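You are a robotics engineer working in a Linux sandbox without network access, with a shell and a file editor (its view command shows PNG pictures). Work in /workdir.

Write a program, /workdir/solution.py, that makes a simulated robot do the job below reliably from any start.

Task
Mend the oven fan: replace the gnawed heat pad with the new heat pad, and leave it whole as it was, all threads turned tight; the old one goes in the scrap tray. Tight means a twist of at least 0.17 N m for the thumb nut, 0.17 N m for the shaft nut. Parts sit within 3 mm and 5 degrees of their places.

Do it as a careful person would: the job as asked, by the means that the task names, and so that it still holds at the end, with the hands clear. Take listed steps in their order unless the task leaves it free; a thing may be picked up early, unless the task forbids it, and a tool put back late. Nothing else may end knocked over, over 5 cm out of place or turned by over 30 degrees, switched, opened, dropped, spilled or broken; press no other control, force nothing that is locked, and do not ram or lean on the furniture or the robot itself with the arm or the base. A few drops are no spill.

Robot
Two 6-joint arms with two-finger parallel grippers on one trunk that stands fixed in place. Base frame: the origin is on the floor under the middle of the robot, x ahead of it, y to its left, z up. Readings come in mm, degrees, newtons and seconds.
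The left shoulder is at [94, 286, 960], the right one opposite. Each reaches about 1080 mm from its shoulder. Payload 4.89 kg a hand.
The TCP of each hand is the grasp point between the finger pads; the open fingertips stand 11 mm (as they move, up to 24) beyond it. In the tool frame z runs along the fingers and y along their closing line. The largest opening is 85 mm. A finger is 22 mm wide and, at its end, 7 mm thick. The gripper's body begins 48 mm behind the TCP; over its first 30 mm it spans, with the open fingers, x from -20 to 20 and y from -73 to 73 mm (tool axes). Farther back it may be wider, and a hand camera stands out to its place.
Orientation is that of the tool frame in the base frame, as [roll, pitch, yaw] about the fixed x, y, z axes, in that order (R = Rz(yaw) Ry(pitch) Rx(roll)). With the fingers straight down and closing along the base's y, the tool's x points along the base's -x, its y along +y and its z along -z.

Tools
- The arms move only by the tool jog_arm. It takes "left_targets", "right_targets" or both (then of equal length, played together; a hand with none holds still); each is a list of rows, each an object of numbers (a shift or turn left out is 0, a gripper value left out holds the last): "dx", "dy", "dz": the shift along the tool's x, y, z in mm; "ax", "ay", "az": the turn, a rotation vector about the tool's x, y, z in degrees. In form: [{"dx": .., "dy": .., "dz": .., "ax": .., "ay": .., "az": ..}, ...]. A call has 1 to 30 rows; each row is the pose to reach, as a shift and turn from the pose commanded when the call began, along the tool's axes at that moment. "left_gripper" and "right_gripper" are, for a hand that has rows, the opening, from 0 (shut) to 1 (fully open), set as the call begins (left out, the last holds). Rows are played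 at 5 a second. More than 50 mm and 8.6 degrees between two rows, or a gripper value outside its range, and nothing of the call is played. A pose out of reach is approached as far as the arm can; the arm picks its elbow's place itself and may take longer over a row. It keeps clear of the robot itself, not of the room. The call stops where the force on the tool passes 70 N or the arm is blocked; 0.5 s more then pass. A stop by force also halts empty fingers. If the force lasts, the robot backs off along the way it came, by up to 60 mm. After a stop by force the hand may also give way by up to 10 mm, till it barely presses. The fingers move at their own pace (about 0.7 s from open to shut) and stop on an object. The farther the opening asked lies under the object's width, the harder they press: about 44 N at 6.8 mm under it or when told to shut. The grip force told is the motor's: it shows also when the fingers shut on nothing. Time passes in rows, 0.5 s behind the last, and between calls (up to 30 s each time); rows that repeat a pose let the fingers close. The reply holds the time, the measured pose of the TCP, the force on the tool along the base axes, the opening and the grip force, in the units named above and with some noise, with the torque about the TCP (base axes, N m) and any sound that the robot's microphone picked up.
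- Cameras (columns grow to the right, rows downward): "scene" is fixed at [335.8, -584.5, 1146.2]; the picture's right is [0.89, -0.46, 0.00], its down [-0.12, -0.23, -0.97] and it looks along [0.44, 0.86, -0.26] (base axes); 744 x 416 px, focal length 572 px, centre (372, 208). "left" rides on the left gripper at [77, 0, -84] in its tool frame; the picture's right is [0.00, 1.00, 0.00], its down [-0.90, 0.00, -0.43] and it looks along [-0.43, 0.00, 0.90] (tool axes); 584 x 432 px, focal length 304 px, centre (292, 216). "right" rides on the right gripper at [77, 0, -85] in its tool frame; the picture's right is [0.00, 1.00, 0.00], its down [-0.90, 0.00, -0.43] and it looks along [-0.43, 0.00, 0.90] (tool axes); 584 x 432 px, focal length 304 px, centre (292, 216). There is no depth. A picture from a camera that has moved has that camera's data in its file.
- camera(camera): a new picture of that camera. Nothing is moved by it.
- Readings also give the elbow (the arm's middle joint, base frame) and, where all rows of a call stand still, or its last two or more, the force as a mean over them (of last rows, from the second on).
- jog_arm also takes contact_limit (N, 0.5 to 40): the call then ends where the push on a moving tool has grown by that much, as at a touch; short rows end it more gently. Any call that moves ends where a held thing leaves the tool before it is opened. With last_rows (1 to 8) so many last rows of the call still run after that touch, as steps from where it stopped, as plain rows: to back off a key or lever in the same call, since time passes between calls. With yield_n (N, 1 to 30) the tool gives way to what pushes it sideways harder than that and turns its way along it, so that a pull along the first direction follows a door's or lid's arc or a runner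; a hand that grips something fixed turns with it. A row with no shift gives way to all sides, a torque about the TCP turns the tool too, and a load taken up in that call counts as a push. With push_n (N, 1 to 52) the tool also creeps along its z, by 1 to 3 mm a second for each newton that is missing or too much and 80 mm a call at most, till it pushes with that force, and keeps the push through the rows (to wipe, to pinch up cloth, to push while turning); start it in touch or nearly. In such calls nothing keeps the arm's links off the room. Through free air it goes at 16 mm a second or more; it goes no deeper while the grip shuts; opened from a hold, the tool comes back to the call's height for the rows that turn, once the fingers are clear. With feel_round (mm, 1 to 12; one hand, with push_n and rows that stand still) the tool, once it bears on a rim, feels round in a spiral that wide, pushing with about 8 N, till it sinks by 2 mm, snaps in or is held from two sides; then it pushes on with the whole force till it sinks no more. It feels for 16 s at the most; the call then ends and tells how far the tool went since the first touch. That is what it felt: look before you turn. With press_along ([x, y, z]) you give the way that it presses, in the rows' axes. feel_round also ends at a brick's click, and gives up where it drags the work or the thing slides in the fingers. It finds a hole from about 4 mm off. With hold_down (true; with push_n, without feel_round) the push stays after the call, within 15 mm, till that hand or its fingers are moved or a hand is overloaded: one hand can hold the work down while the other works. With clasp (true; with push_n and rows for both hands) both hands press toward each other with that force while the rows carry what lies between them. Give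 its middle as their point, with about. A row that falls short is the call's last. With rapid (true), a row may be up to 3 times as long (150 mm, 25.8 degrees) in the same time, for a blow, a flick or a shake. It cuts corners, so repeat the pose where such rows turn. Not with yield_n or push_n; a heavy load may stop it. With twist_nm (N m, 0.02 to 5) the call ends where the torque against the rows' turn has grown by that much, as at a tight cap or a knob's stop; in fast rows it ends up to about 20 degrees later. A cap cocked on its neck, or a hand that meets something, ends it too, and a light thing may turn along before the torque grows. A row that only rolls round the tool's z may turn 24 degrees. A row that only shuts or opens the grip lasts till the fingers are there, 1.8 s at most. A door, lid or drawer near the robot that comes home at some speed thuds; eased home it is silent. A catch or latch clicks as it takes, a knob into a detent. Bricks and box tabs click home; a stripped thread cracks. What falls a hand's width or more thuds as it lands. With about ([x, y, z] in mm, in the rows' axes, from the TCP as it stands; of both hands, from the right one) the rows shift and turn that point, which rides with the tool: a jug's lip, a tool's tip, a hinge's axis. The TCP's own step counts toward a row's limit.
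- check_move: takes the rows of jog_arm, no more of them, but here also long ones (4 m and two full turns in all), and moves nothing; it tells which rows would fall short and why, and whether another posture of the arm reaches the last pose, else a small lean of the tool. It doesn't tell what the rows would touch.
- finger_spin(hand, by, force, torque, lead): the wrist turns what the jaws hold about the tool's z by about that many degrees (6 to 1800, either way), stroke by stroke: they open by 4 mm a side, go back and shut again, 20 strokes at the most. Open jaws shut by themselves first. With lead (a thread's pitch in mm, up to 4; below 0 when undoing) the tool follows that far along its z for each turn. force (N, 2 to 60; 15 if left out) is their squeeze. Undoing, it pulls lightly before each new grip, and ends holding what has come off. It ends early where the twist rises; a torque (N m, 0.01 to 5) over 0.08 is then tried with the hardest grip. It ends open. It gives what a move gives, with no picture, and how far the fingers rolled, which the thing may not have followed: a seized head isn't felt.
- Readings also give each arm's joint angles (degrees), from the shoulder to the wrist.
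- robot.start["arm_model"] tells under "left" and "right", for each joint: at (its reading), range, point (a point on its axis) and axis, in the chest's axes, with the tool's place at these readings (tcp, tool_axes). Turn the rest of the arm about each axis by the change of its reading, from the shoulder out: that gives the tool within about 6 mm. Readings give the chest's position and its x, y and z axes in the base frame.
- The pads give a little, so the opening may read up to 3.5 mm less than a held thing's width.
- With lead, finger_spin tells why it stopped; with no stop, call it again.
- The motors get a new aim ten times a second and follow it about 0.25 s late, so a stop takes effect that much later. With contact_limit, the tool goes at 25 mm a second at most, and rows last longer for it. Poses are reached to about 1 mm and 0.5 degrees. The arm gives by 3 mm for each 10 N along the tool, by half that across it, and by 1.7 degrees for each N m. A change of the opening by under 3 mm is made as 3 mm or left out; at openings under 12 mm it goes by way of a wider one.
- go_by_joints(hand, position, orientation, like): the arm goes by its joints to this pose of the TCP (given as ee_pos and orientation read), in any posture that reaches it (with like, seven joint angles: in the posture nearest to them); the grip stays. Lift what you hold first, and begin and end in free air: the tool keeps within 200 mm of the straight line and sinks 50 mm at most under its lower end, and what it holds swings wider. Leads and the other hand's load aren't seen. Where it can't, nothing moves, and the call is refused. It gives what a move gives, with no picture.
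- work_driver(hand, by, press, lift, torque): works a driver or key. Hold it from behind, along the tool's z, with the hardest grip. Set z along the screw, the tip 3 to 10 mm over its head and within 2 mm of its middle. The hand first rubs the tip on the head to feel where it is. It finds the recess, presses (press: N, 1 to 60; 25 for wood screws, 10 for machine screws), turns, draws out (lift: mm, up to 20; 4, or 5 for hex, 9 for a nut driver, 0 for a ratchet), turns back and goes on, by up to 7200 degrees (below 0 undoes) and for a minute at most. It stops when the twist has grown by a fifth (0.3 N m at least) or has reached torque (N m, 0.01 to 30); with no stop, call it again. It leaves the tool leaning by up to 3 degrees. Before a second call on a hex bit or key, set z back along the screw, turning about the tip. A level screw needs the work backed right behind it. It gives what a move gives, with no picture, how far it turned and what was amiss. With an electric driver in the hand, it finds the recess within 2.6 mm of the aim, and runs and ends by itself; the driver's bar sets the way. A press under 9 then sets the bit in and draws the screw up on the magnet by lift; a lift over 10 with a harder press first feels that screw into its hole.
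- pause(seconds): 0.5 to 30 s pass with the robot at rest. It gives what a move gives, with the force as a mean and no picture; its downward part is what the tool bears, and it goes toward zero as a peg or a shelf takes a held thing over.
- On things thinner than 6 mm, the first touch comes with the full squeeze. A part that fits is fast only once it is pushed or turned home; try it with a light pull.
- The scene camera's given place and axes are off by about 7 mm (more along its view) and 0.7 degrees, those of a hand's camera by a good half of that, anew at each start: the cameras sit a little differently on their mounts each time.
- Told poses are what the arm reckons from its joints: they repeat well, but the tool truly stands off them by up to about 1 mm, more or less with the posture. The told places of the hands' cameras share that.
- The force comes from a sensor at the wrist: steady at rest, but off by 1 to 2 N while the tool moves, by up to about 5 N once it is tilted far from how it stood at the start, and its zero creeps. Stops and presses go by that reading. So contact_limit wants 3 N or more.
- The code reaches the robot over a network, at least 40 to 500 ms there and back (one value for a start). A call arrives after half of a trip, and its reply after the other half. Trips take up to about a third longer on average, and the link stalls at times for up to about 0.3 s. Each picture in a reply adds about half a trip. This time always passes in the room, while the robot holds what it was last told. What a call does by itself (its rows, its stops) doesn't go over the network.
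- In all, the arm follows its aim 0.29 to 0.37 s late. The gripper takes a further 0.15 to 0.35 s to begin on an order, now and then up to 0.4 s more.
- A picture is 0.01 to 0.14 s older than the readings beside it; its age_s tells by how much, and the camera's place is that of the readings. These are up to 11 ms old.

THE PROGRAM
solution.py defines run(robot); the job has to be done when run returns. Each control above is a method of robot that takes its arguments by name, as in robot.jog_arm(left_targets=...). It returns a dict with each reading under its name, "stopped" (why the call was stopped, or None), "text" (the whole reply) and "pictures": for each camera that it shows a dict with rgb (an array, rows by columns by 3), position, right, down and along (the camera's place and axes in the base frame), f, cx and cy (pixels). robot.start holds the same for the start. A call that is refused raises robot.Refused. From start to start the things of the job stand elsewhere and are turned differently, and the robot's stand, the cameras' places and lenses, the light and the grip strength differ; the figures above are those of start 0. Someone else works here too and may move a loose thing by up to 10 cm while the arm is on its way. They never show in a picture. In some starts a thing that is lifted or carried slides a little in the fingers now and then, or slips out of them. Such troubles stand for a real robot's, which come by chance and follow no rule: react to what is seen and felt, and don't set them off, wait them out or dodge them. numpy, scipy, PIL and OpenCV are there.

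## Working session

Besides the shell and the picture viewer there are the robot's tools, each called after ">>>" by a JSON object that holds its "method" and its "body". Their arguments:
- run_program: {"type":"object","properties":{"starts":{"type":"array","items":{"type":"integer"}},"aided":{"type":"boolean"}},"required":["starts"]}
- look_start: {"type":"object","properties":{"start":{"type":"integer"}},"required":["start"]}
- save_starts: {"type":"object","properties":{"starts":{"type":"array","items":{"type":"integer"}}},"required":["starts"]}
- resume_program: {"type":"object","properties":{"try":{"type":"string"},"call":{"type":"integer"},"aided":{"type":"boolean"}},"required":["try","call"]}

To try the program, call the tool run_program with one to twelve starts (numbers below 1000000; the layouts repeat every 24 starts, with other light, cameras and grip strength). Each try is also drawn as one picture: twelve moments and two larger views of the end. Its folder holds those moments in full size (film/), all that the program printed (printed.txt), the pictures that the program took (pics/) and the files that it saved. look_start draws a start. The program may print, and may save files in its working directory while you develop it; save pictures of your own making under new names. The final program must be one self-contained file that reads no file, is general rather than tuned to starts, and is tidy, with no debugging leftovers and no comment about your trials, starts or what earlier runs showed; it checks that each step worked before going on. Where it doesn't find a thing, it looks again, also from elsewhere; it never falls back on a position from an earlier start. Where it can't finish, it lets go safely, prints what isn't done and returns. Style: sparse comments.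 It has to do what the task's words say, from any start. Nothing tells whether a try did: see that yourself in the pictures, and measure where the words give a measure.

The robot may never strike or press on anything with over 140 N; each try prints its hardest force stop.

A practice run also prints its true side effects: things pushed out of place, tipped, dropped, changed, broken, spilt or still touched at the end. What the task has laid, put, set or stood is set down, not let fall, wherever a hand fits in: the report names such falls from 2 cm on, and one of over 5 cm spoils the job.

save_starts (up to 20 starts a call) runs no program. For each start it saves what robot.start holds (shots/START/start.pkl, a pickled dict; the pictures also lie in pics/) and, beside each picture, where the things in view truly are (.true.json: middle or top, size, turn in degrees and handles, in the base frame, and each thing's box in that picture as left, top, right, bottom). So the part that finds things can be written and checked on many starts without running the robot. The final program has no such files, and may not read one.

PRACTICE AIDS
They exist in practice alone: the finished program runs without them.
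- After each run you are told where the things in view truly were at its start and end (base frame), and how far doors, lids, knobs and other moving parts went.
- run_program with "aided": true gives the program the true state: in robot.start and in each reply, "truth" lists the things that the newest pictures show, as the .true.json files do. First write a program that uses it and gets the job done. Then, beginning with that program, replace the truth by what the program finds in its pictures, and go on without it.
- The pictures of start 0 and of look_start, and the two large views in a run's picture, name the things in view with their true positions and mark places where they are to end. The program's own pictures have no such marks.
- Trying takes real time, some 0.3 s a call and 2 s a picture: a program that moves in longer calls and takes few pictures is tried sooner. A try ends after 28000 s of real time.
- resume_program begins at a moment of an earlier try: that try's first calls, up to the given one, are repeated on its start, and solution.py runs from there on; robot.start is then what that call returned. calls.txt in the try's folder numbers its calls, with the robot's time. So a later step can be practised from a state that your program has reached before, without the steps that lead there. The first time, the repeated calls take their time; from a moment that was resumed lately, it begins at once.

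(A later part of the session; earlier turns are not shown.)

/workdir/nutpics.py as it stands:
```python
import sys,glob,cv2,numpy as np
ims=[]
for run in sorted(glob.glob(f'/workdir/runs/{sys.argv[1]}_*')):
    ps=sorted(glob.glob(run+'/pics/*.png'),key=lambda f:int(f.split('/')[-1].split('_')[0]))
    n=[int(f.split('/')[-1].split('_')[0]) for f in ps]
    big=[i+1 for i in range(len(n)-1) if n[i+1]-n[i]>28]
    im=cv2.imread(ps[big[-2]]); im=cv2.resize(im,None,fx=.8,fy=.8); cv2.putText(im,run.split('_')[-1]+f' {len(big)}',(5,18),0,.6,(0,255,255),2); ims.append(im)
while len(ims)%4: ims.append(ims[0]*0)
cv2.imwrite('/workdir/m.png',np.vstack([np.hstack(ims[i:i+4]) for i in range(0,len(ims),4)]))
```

View /workdir/m2.png

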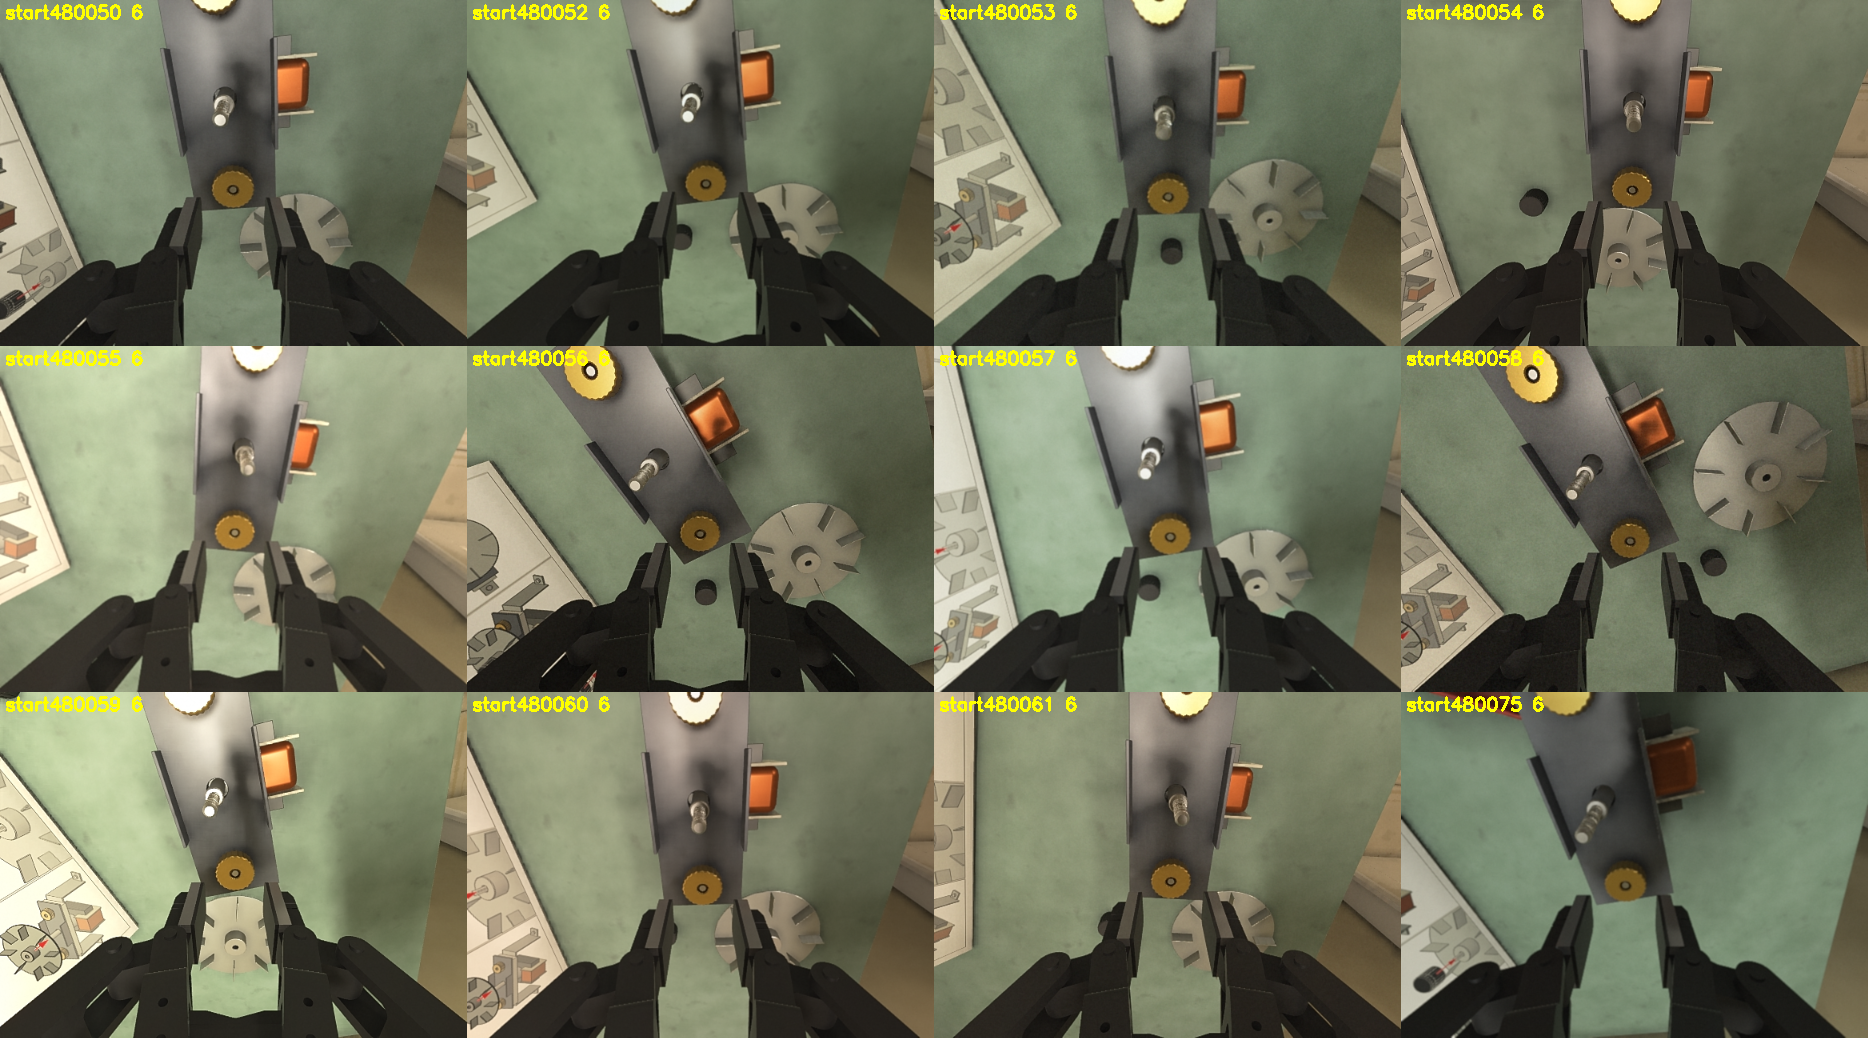

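View /workdir/m.png

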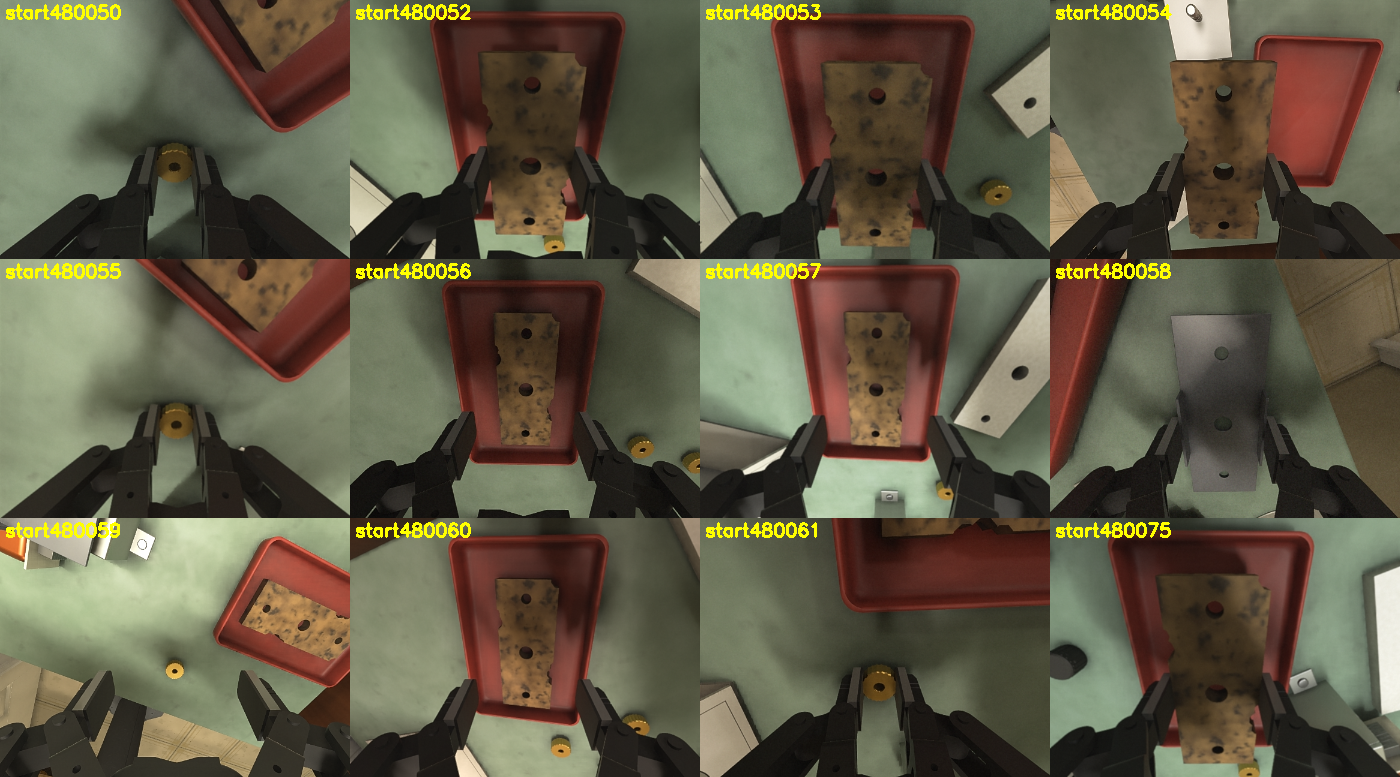

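>>> {"method": "run_program", "body": {"starts": [480062,480063,480064,480065,480066,480067,480068,480069,480070,480071,480072,480073]}}

```text
start 480062: the program ran to its end; ended at 1108 s after 461 calls; force stops 0; side effects: none; picture: runs/070_start480062/film.png
truly, at the start (base frame, mm): new heat pad middle [748.0, 146.0, 746.0], turned 94.0 degrees; clamp plate middle [818.0, 297.0, 831.0], turned -90.0 degrees; fan impeller middle [818.0, 297.0, 859.0], turned -90.0 degrees; thumb nut middle [818.0, 349.0, 833.0], turned -90.0 degrees; thumb nut middle [818.0, 245.0, 833.0], turned -90.0 degrees; shaft nut middle [818.0, 297.0, 877.0], turned -90.0 degrees; gnawed heat pad middle [818.0, 297.0, 816.0], turned -90.0 degrees; scrap tray top [871.0, 67.0, 744.0], turned -90.0 degrees
truly, at the end (base frame, mm): new heat pad middle [818.0, 296.0, 816.0], turned 90.0 degrees; clamp plate middle [818.0, 297.0, 831.0], turned -90.0 degrees; fan impeller middle [818.0, 296.0, 859.0], turned -90.0 degrees; thumb nut middle [818.0, 245.0, 833.0], turned 61.0 degrees; shaft nut middle [818.0, 297.0, 877.0], turned 118.0 degrees; gnawed heat pad middle [870.0, 68.0, 750.0], turned -90.0 degrees; scrap tray top [871.0, 67.0, 744.0], turned -90.0 degrees; scrap tray middle [871.0, 67.0, 752.0], turned -90.0 degrees
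The thumb nut is tight at 0.31 N m.
The thumb nut is tight at 0.37 N m.
The shaft nut is tight at 0.29 N m.
The heat pad is replaced and the fan is whole again.

start 480063: the program ran to its end; ended at 1149 s after 512 calls; force stops 0; side effects: none; picture: runs/070_start480063/film.png
truly, at the start (base frame, mm): new heat pad middle [726.0, 141.0, 746.0], turned -128.0 degrees; clamp plate middle [818.0, 247.0, 831.0], turned -90.0 degrees; fan impeller middle [818.0, 247.0, 859.0], turned -90.0 degrees; thumb nut middle [818.0, 299.0, 833.0], turned -90.0 degrees; thumb nut middle [818.0, 195.0, 833.0], turned -90.0 degrees; shaft nut middle [818.0, 247.0, 877.0], turned -90.0 degrees; gnawed heat pad middle [818.0, 247.0, 816.0], turned -90.0 degrees; scrap tray top [917.0, -23.0, 744.0], turned -58.0 degrees
truly, at the end (base frame, mm): new heat pad middle [818.0, 247.0, 816.0], turned -90.0 degrees; clamp plate middle [818.0, 247.0, 831.0], turned -90.0 degrees; fan impeller middle [819.0, 247.0, 859.0], turned -90.0 degrees; thumb nut middle [818.0, 299.0, 833.0], turned 162.0 degrees; thumb nut middle [818.0, 195.0, 833.0], turned 133.0 degrees; shaft nut middle [818.0, 247.0, 877.0], turned 107.0 degrees; gnawed heat pad middle [914.0, -19.0, 750.0], turned -58.0 degrees; scrap tray top [917.0, -23.0, 744.0], turned -58.0 degrees
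The thumb nut is tight at 0.32 N m.
The thumb nut is tight at 0.33 N m.
The shaft nut is tight at 0.33 N m.
The heat pad is replaced and the fan is whole again.

start 480064: the program ran to its end; ended at 1008 s after 457 calls; force stops 0; side effects: none; picture: runs/070_start480064/film.png
truly, at the start (base frame, mm): new heat pad middle [704.0, 316.0, 746.0], turned 88.0 degrees; clamp plate middle [818.0, 347.0, 831.0], turned -90.0 degrees; fan impeller middle [818.0, 347.0, 859.0], turned -90.0 degrees; thumb nut middle [818.0, 399.0, 833.0], turned -90.0 degrees; thumb nut middle [818.0, 295.0, 833.0], turned -90.0 degrees; shaft nut middle [818.0, 347.0, 877.0], turned -90.0 degrees; gnawed heat pad middle [818.0, 347.0, 816.0], turned -90.0 degrees; scrap tray top [750.0, 67.0, 744.0], turned 142.0 degrees
truly, at the end (base frame, mm): new heat pad middle [818.0, 347.0, 816.0], turned 90.0 degrees; clamp plate middle [819.0, 347.0, 831.0], turned -90.0 degrees; fan impeller middle [819.0, 347.0, 859.0], turned -90.0 degrees; thumb nut middle [818.0, 295.0, 833.0], turned 70.0 degrees; shaft nut middle [818.0, 347.0, 877.0], turned 127.0 degrees; gnawed heat pad middle [750.0, 68.0, 750.0], turned 142.0 degrees; scrap tray top [750.0, 67.0, 744.0], turned 142.0 degrees; scrap tray middle [750.0, 67.0, 752.0], turned 142.0 degrees
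The thumb nut is tight at 0.31 N m.
The thumb nut is tight at 0.35 N m.
The shaft nut is tight at 0.38 N m.
The heat pad is replaced and the fan is whole again.

start 480065: the program ran to its end; ended at 972 s after 462 calls; force stops 0; side effects: none; picture: runs/070_start480065/film.png
truly, at the start (base frame, mm): new heat pad middle [712.0, 283.0, 746.0], turned 135.0 degrees; clamp plate middle [818.0, 347.0, 831.0], turned -90.0 degrees; fan impeller middle [818.0, 347.0, 859.0], turned -90.0 degrees; thumb nut middle [818.0, 399.0, 833.0], turned -90.0 degrees; thumb nut middle [818.0, 295.0, 833.0], turned -90.0 degrees; shaft nut middle [818.0, 347.0, 877.0], turned -90.0 degrees; gnawed heat pad middle [818.0, 347.0, 816.0], turned -90.0 degrees; scrap tray top [748.0, 69.0, 744.0], turned -88.0 degrees; scrap tray middle [748.0, 69.0, 752.0], turned -88.0 degrees
truly, at the end (base frame, mm): new heat pad middle [819.0, 347.0, 816.0], turned 90.0 degrees; clamp plate middle [818.0, 346.0, 831.0], turned -90.0 degrees; fan impeller middle [818.0, 346.0, 859.0], turned -90.0 degrees; thumb nut middle [818.0, 295.0, 833.0], turned 151.0 degrees; shaft nut middle [818.0, 347.0, 877.0], turned 129.0 degrees; gnawed heat pad middle [748.0, 68.0, 750.0], turned -88.0 degrees; scrap tray top [748.0, 69.0, 744.0], turned -88.0 degrees; scrap tray middle [748.0, 69.0, 752.0], turned -88.0 degrees
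The thumb nut is tight at 0.34 N m.
The thumb nut is tight at 0.31 N m.
The shaft nut is tight at 0.30 N m.
The heat pad is replaced and the fan is whole again.

start 480066: the program ran to its end; ended at 1117 s after 469 calls; force stops 0; side effects: none; picture: runs/070_start480066/film.png
truly, at the start (base frame, mm): new heat pad middle [756.0, 77.0, 746.0], turned -109.0 degrees; clamp plate middle [868.0, 247.0, 831.0], turned -90.0 degrees; fan impeller middle [868.0, 247.0, 859.0], turned -90.0 degrees; thumb nut middle [868.0, 299.0, 833.0], turned -90.0 degrees; thumb nut middle [868.0, 195.0, 833.0], turned -90.0 degrees; shaft nut middle [868.0, 247.0, 877.0], turned -90.0 degrees; gnawed heat pad middle [868.0, 247.0, 816.0], turned -90.0 degrees; scrap tray top [931.0, -9.0, 744.0], turned -64.0 degrees
truly, at the end (base frame, mm): new heat pad middle [868.0, 247.0, 816.0], turned -90.0 degrees; clamp plate middle [868.0, 247.0, 831.0], turned -90.0 degrees; fan impeller middle [868.0, 247.0, 859.0], turned -90.0 degrees; thumb nut middle [868.0, 299.0, 833.0], turned 172.0 degrees; thumb nut middle [868.0, 195.0, 833.0], turned 89.0 degrees; shaft nut middle [868.0, 247.0, 877.0], turned 107.0 degrees; gnawed heat pad middle [924.0, -2.0, 750.0], turned -64.0 degrees
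The thumb nut is tight at 0.28 N m.
The thumb nut is tight at 0.35 N m.
The shaft nut is tight at 0.31 N m.
The heat pad is replaced and the fan is whole again.

start 480067: the program ran to its end; ended at 1065 s after 468 calls; force stops 0; side effects: none; picture: runs/070_start480067/film.png
truly, at the start (base frame, mm): new heat pad middle [796.0, 186.0, 746.0], turned 44.0 degrees; clamp plate middle [918.0, 347.0, 831.0], turned -90.0 degrees; fan impeller middle [918.0, 347.0, 859.0], turned -90.0 degrees; thumb nut middle [918.0, 399.0, 833.0], turned -90.0 degrees; thumb nut middle [918.0, 295.0, 833.0], turned -90.0 degrees; shaft nut middle [918.0, 347.0, 877.0], turned -90.0 degrees; gnawed heat pad middle [918.0, 347.0, 816.0], turned -90.0 degrees; scrap tray top [992.0, 116.0, 744.0], turned -65.0 degrees
truly, at the end (base frame, mm): new heat pad middle [918.0, 347.0, 816.0], turned 90.0 degrees; clamp plate middle [918.0, 347.0, 831.0], turned -90.0 degrees; fan impeller middle [918.0, 347.0, 859.0], turned -90.0 degrees; thumb nut middle [918.0, 295.0, 833.0], turned 149.0 degrees; shaft nut middle [918.0, 347.0, 877.0], turned 127.0 degrees; gnawed heat pad middle [979.0, 120.0, 750.0], turned 115.0 degrees; scrap tray top [990.0, 115.0, 744.0], turned -65.0 degrees; scrap tray middle [990.0, 115.0, 752.0], turned -65.0 degrees
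The thumb nut is tight at 0.24 N m.
The thumb nut is tight at 0.32 N m.
The shaft nut is tight at 0.36 N m.
The heat pad is replaced and the fan is whole again.

start 480068: the program ran to its end; ended at 1110 s after 479 calls; force stops 0; side effects: none; picture: runs/070_start480068/film.png
truly, at the start (base frame, mm): new heat pad middle [697.0, 168.0, 746.0], turned 64.0 degrees; clamp plate middle [818.0, 247.0, 831.0], turned -90.0 degrees; fan impeller middle [818.0, 247.0, 859.0], turned -90.0 degrees; thumb nut middle [818.0, 299.0, 833.0], turned -90.0 degrees; thumb nut middle [818.0, 195.0, 833.0], turned -90.0 degrees; shaft nut middle [818.0, 247.0, 877.0], turned -90.0 degrees; gnawed heat pad middle [818.0, 247.0, 816.0], turned -90.0 degrees; scrap tray top [888.0, -19.0, 744.0], turned -97.0 degrees
truly, at the end (base frame, mm): new heat pad middle [819.0, 247.0, 816.0], turned 90.0 degrees; clamp plate middle [818.0, 247.0, 831.0], turned -90.0 degrees; fan impeller middle [818.0, 247.0, 859.0], turned -90.0 degrees; thumb nut middle [818.0, 299.0, 833.0], turned -5.0 degrees; thumb nut middle [818.0, 195.0, 833.0], turned 133.0 degrees; shaft nut middle [818.0, 247.0, 877.0], turned 108.0 degrees; gnawed heat pad middle [886.0, -12.0, 750.0], turned -97.0 degrees
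The thumb nut is tight at 0.33 N m.
The thumb nut is tight at 0.30 N m.
The shaft nut is tight at 0.31 N m.
The heat pad is replaced and the fan is whole again.

start 480069: the program ran to its end; ended at 1018 s after 469 calls; force stops 0; side effects: none; picture: runs/070_start480069/film.png
truly, at the start (base frame, mm): new heat pad middle [723.0, 145.0, 746.0], turned -164.0 degrees; clamp plate middle [818.0, 347.0, 831.0], turned -90.0 degrees; fan impeller middle [818.0, 347.0, 859.0], turned -90.0 degrees; thumb nut middle [818.0, 399.0, 833.0], turned -90.0 degrees; thumb nut middle [818.0, 295.0, 833.0], turned -90.0 degrees; shaft nut middle [818.0, 347.0, 877.0], turned -90.0 degrees; gnawed heat pad middle [818.0, 347.0, 816.0], turned -90.0 degrees; scrap tray top [899.0, 122.0, 744.0], turned -75.0 degrees
truly, at the end (base frame, mm): new heat pad middle [819.0, 347.0, 816.0], turned -90.0 degrees; clamp plate middle [818.0, 347.0, 831.0], turned -90.0 degrees; fan impeller middle [818.0, 347.0, 859.0], turned -90.0 degrees; thumb nut middle [818.0, 295.0, 833.0], turned 127.0 degrees; shaft nut middle [818.0, 347.0, 877.0], turned 114.0 degrees; gnawed heat pad middle [899.0, 122.0, 750.0], turned -75.0 degrees; scrap tray top [899.0, 122.0, 744.0], turned -75.0 degrees; scrap tray middle [899.0, 122.0, 752.0], turned -75.0 degrees
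The thumb nut is tight at 0.34 N m.
The thumb nut is tight at 0.31 N m.
The shaft nut is tight at 0.30 N m.
The heat pad is replaced and the fan is whole again.

start 480070: the program ran to its end; ended at 1029 s after 463 calls; force stops 0; side effects: none; picture: runs/070_start480070/film.png
truly, at the start (base frame, mm): new heat pad middle [725.0, 18.0, 746.0], turned 101.0 degrees; clamp plate middle [818.0, 297.0, 831.0], turned -90.0 degrees; fan impeller middle [818.0, 297.0, 859.0], turned -90.0 degrees; thumb nut middle [818.0, 349.0, 833.0], turned -90.0 degrees; thumb nut middle [818.0, 245.0, 833.0], turned -90.0 degrees; shaft nut middle [818.0, 297.0, 877.0], turned -90.0 degrees; gnawed heat pad middle [818.0, 297.0, 816.0], turned -90.0 degrees; scrap tray top [906.0, 80.0, 744.0], turned -94.0 degrees
truly, at the end (base frame, mm): new heat pad middle [818.0, 297.0, 816.0], turned 90.0 degrees; clamp plate middle [818.0, 297.0, 831.0], turned -90.0 degrees; fan impeller middle [818.0, 297.0, 859.0], turned -90.0 degrees; thumb nut middle [818.0, 245.0, 833.0], turned 70.0 degrees; shaft nut middle [818.0, 297.0, 877.0], turned 114.0 degrees; gnawed heat pad middle [905.0, 80.0, 750.0], turned -94.0 degrees; scrap tray top [906.0, 80.0, 744.0], turned -94.0 degrees
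The thumb nut is tight at 0.29 N m.
The thumb nut is tight at 0.32 N m.
The shaft nut is tight at 0.33 N m.
The heat pad is replaced and the fan is whole again.

start 480071: the program ran to its end; ended at 1128 s after 462 calls; force stops 0; side effects: none; picture: runs/070_start480071/film.png
truly, at the start (base frame, mm): new heat pad middle [763.0, 271.0, 746.0], turned 139.0 degrees; clamp plate middle [868.0, 297.0, 831.0], turned -90.0 degrees; fan impeller middle [868.0, 297.0, 859.0], turned -90.0 degrees; thumb nut middle [868.0, 349.0, 833.0], turned -90.0 degrees; thumb nut middle [868.0, 245.0, 833.0], turned -90.0 degrees; shaft nut middle [868.0, 297.0, 877.0], turned -90.0 degrees; gnawed heat pad middle [868.0, 297.0, 816.0], turned -90.0 degrees; scrap tray top [823.0, 41.0, 744.0], turned -34.0 degrees; scrap tray middle [823.0, 41.0, 752.0], turned -34.0 degrees
truly, at the end (base frame, mm): new heat pad middle [869.0, 297.0, 816.0], turned 90.0 degrees; clamp plate middle [868.0, 297.0, 831.0], turned -90.0 degrees; fan impeller middle [869.0, 296.0, 859.0], turned -90.0 degrees; thumb nut middle [868.0, 245.0, 833.0], turned 165.0 degrees; shaft nut middle [868.0, 297.0, 877.0], turned 117.0 degrees; gnawed heat pad middle [822.0, 42.0, 750.0], turned 146.0 degrees; scrap tray middle [823.0, 41.0, 752.0], turned -34.0 degrees
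The thumb nut is tight at 0.29 N m.
The thumb nut is tight at 0.35 N m.
The shaft nut is tight at 0.33 N m.
The heat pad is replaced and the fan is whole again.

start 480072: the program ran to its end; ended at 1010 s after 475 calls; force stops 0; side effects: none; picture: runs/070_start480072/film.png
truly, at the start (base frame, mm): new heat pad middle [715.0, 146.0, 746.0], turned 67.0 degrees; clamp plate middle [818.0, 247.0, 831.0], turned -90.0 degrees; fan impeller middle [818.0, 247.0, 859.0], turned -90.0 degrees; thumb nut middle [818.0, 299.0, 833.0], turned -90.0 degrees; thumb nut middle [818.0, 195.0, 833.0], turned -90.0 degrees; shaft nut middle [818.0, 247.0, 877.0], turned -90.0 degrees; gnawed heat pad middle [818.0, 247.0, 816.0], turned -90.0 degrees; scrap tray top [827.0, -40.0, 744.0], turned -90.0 degrees
truly, at the end (base frame, mm): new heat pad middle [818.0, 247.0, 816.0], turned 90.0 degrees; clamp plate middle [818.0, 246.0, 831.0], turned -90.0 degrees; fan impeller middle [818.0, 246.0, 859.0], turned -90.0 degrees; thumb nut middle [818.0, 299.0, 833.0], turned 11.0 degrees; thumb nut middle [818.0, 195.0, 833.0], turned 127.0 degrees; shaft nut middle [818.0, 247.0, 877.0], turned 116.0 degrees; gnawed heat pad middle [826.0, -42.0, 750.0], turned -91.0 degrees; scrap tray top [827.0, -40.0, 744.0], turned -90.0 degrees
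The thumb nut is tight at 0.38 N m.
The thumb nut is tight at 0.40 N m.
The shaft nut is tight at 0.30 N m.
The heat pad is replaced and the fan is whole again.

start 480073: the program ran to its end; ended at 1017 s after 465 calls; force stops 0; side effects: none; picture: runs/070_start480073/film.png
truly, at the start (base frame, mm): new heat pad middle [725.0, 221.0, 746.0], turned 113.0 degrees; clamp plate middle [818.0, 297.0, 831.0], turned -90.0 degrees; fan impeller middle [818.0, 297.0, 859.0], turned -90.0 degrees; thumb nut middle [818.0, 349.0, 833.0], turned -90.0 degrees; shaft nut middle [818.0, 297.0, 877.0], turned -90.0 degrees; gnawed heat pad middle [818.0, 297.0, 816.0], turned -90.0 degrees; scrap tray top [780.0, 16.0, 744.0], turned -67.0 degrees
truly, at the end (base frame, mm): new heat pad middle [818.0, 297.0, 816.0], turned 90.0 degrees; clamp plate middle [818.0, 297.0, 831.0], turned -90.0 degrees; fan impeller middle [818.0, 297.0, 859.0], turned -90.0 degrees; thumb nut middle [818.0, 245.0, 833.0], turned 152.0 degrees; shaft nut middle [818.0, 297.0, 877.0], turned 118.0 degrees; gnawed heat pad middle [777.0, 18.0, 750.0], turned -67.0 degrees; scrap tray top [780.0, 16.0, 744.0], turned -67.0 degrees; scrap tray middle [780.0, 16.0, 752.0], turned -67.0 degrees
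The thumb nut is tight at 0.32 N m.
The thumb nut is tight at 0.36 N m.
The shaft nut is tight at 0.32 N m.
The heat pad is replaced and the fan is whole again.
```

```bash
cd /workdir && cmp solution.py final_v5.py && echo same && python nutpics.py 070 && cp m.png m2.png; for r in runs/069_* runs/070_*; do echo "$r: $(grep -c 'slipped' $r/printed.txt) slips; $(grep -o '0\.[0-9]* N m' $r/printed.txt | tr '\n' ' ') $(grep -cE 'Stopped|jams|could not' $r/printed.txt)"; done; ls runs/070_start480067
```

```text
same
runs/069_start480050: 2 slips; 0.28 N m 0.30 N m 0.33 N m  0
runs/069_start480052: 0 slips; 0.36 N m 0.30 N m 0.33 N m  0
runs/069_start480053: 0 slips; 0.33 N m 0.29 N m 0.32 N m  0
runs/069_start480054: 1 slips; 0.31 N m 0.30 N m 0.33 N m  0
runs/069_start480055: 0 slips; 0.36 N m 0.30 N m 0.31 N m  0
runs/069_start480056: 1 slips; 0.29 N m 0.31 N m 0.32 N m  0
runs/069_start480057: 0 slips; 0.29 N m 0.30 N m 0.29 N m  0
runs/069_start480058: 0 slips; 0.32 N m 0.32 N m 0.29 N m  0
runs/069_start480059: 2 slips; 0.31 N m 0.38 N m 0.31 N m  0
runs/069_start480060: 0 slips; 0.31 N m 0.28 N m 0.28 N m  0
runs/069_start480061: 0 slips; 0.32 N m 0.39 N m 0.30 N m  0
runs/069_start480075: 0 slips; 0.32 N m 0.40 N m 0.35 N m  0
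runs/070_start480062: 0 slips; 0.31 N m 0.37 N m 0.29 N m  0
runs/070_start480063: 0 slips; 0.32 N m 0.33 N m 0.33 N m  0
runs/070_start480064: 0 slips; 0.31 N m 0.35 N m 0.38 N m  0
runs/070_start480065: 0 slips; 0.34 N m 0.31 N m 0.30 N m  0
runs/070_start480066: 0 slips; 0.28 N m 0.35 N m 0.31 N m  0
runs/070_start480067: 0 slips; 0.24 N m 0.32 N m 0.36 N m  0
runs/070_start480068: 0 slips; 0.33 N m 0.30 N m 0.31 N m  0
runs/070_start480069: 0 slips; 0.34 N m 0.31 N m 0.30 N m  0
runs/070_start480070: 0 slips; 0.29 N m 0.32 N m 0.33 N m  0
runs/070_start480071: 0 slips; 0.29 N m 0.35 N m 0.33 N m  0
runs/070_start480072: 0 slips; 0.38 N m 0.40 N m 0.30 N m  0
runs/070_start480073: 0 slips; 0.32 N m 0.36 N m 0.32 N m  0
calls.txt
film
film.png
pics
printed.txt
solution.py
```

View /workdir/runs/070_start480067/film.png

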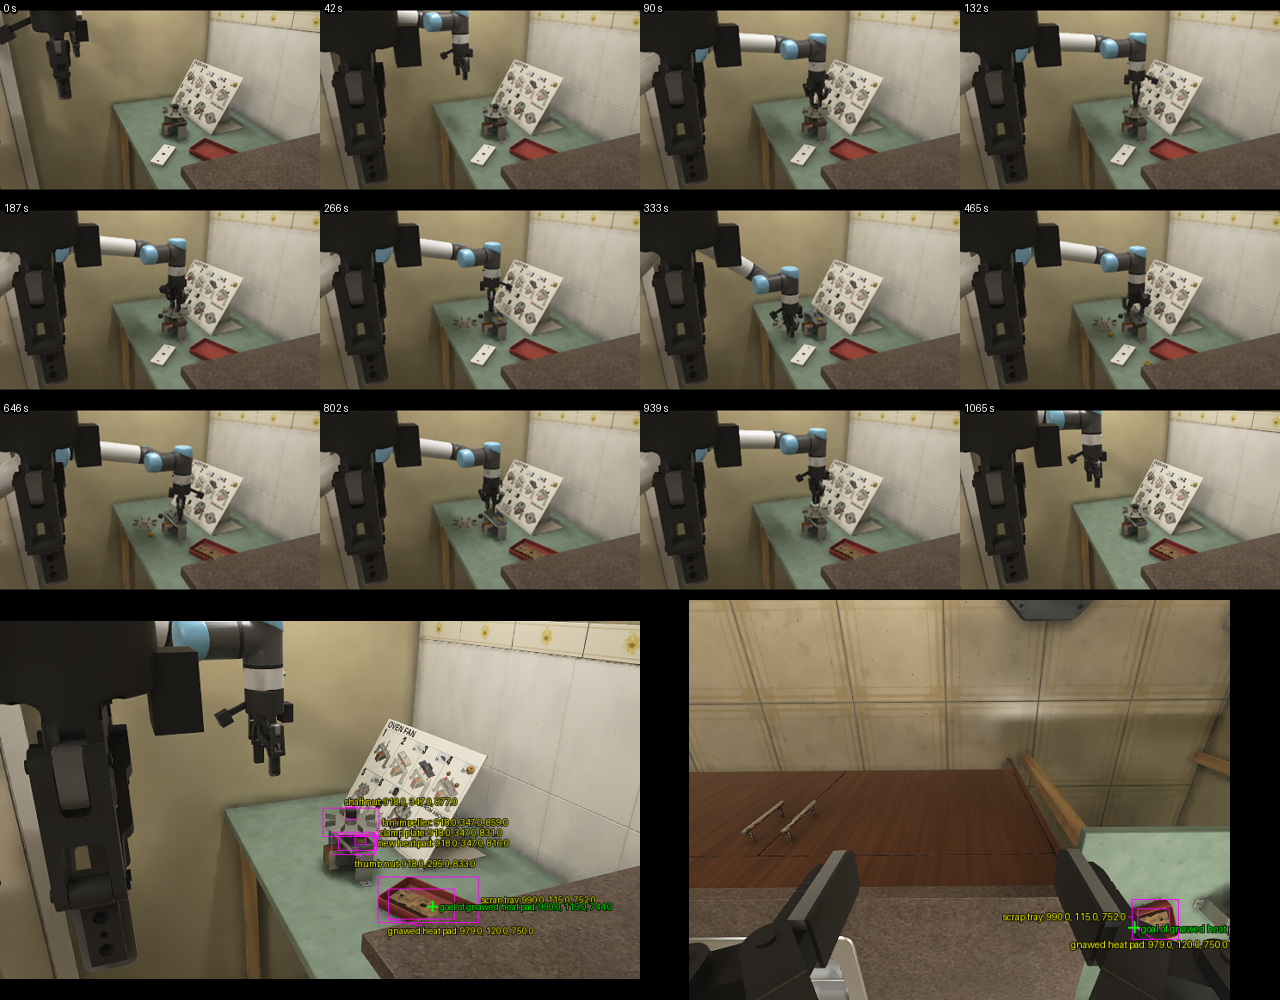

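View /workdir/m2.png

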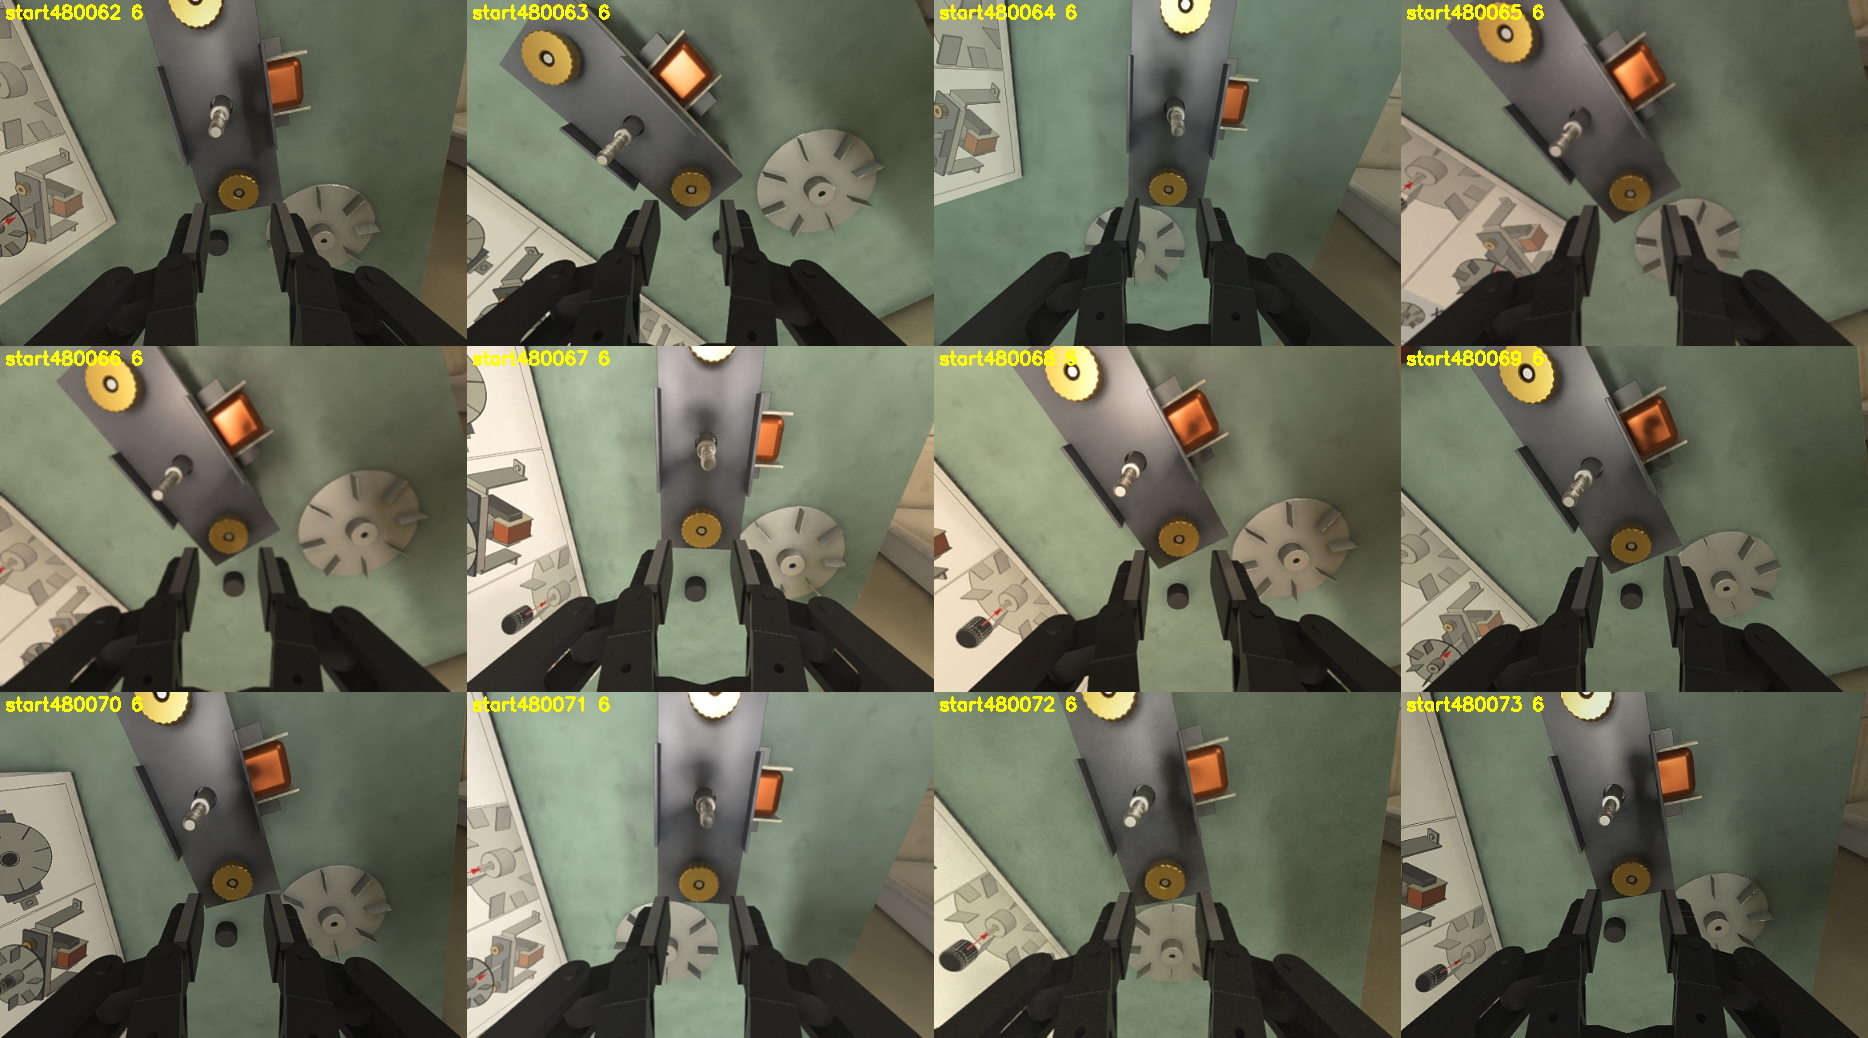

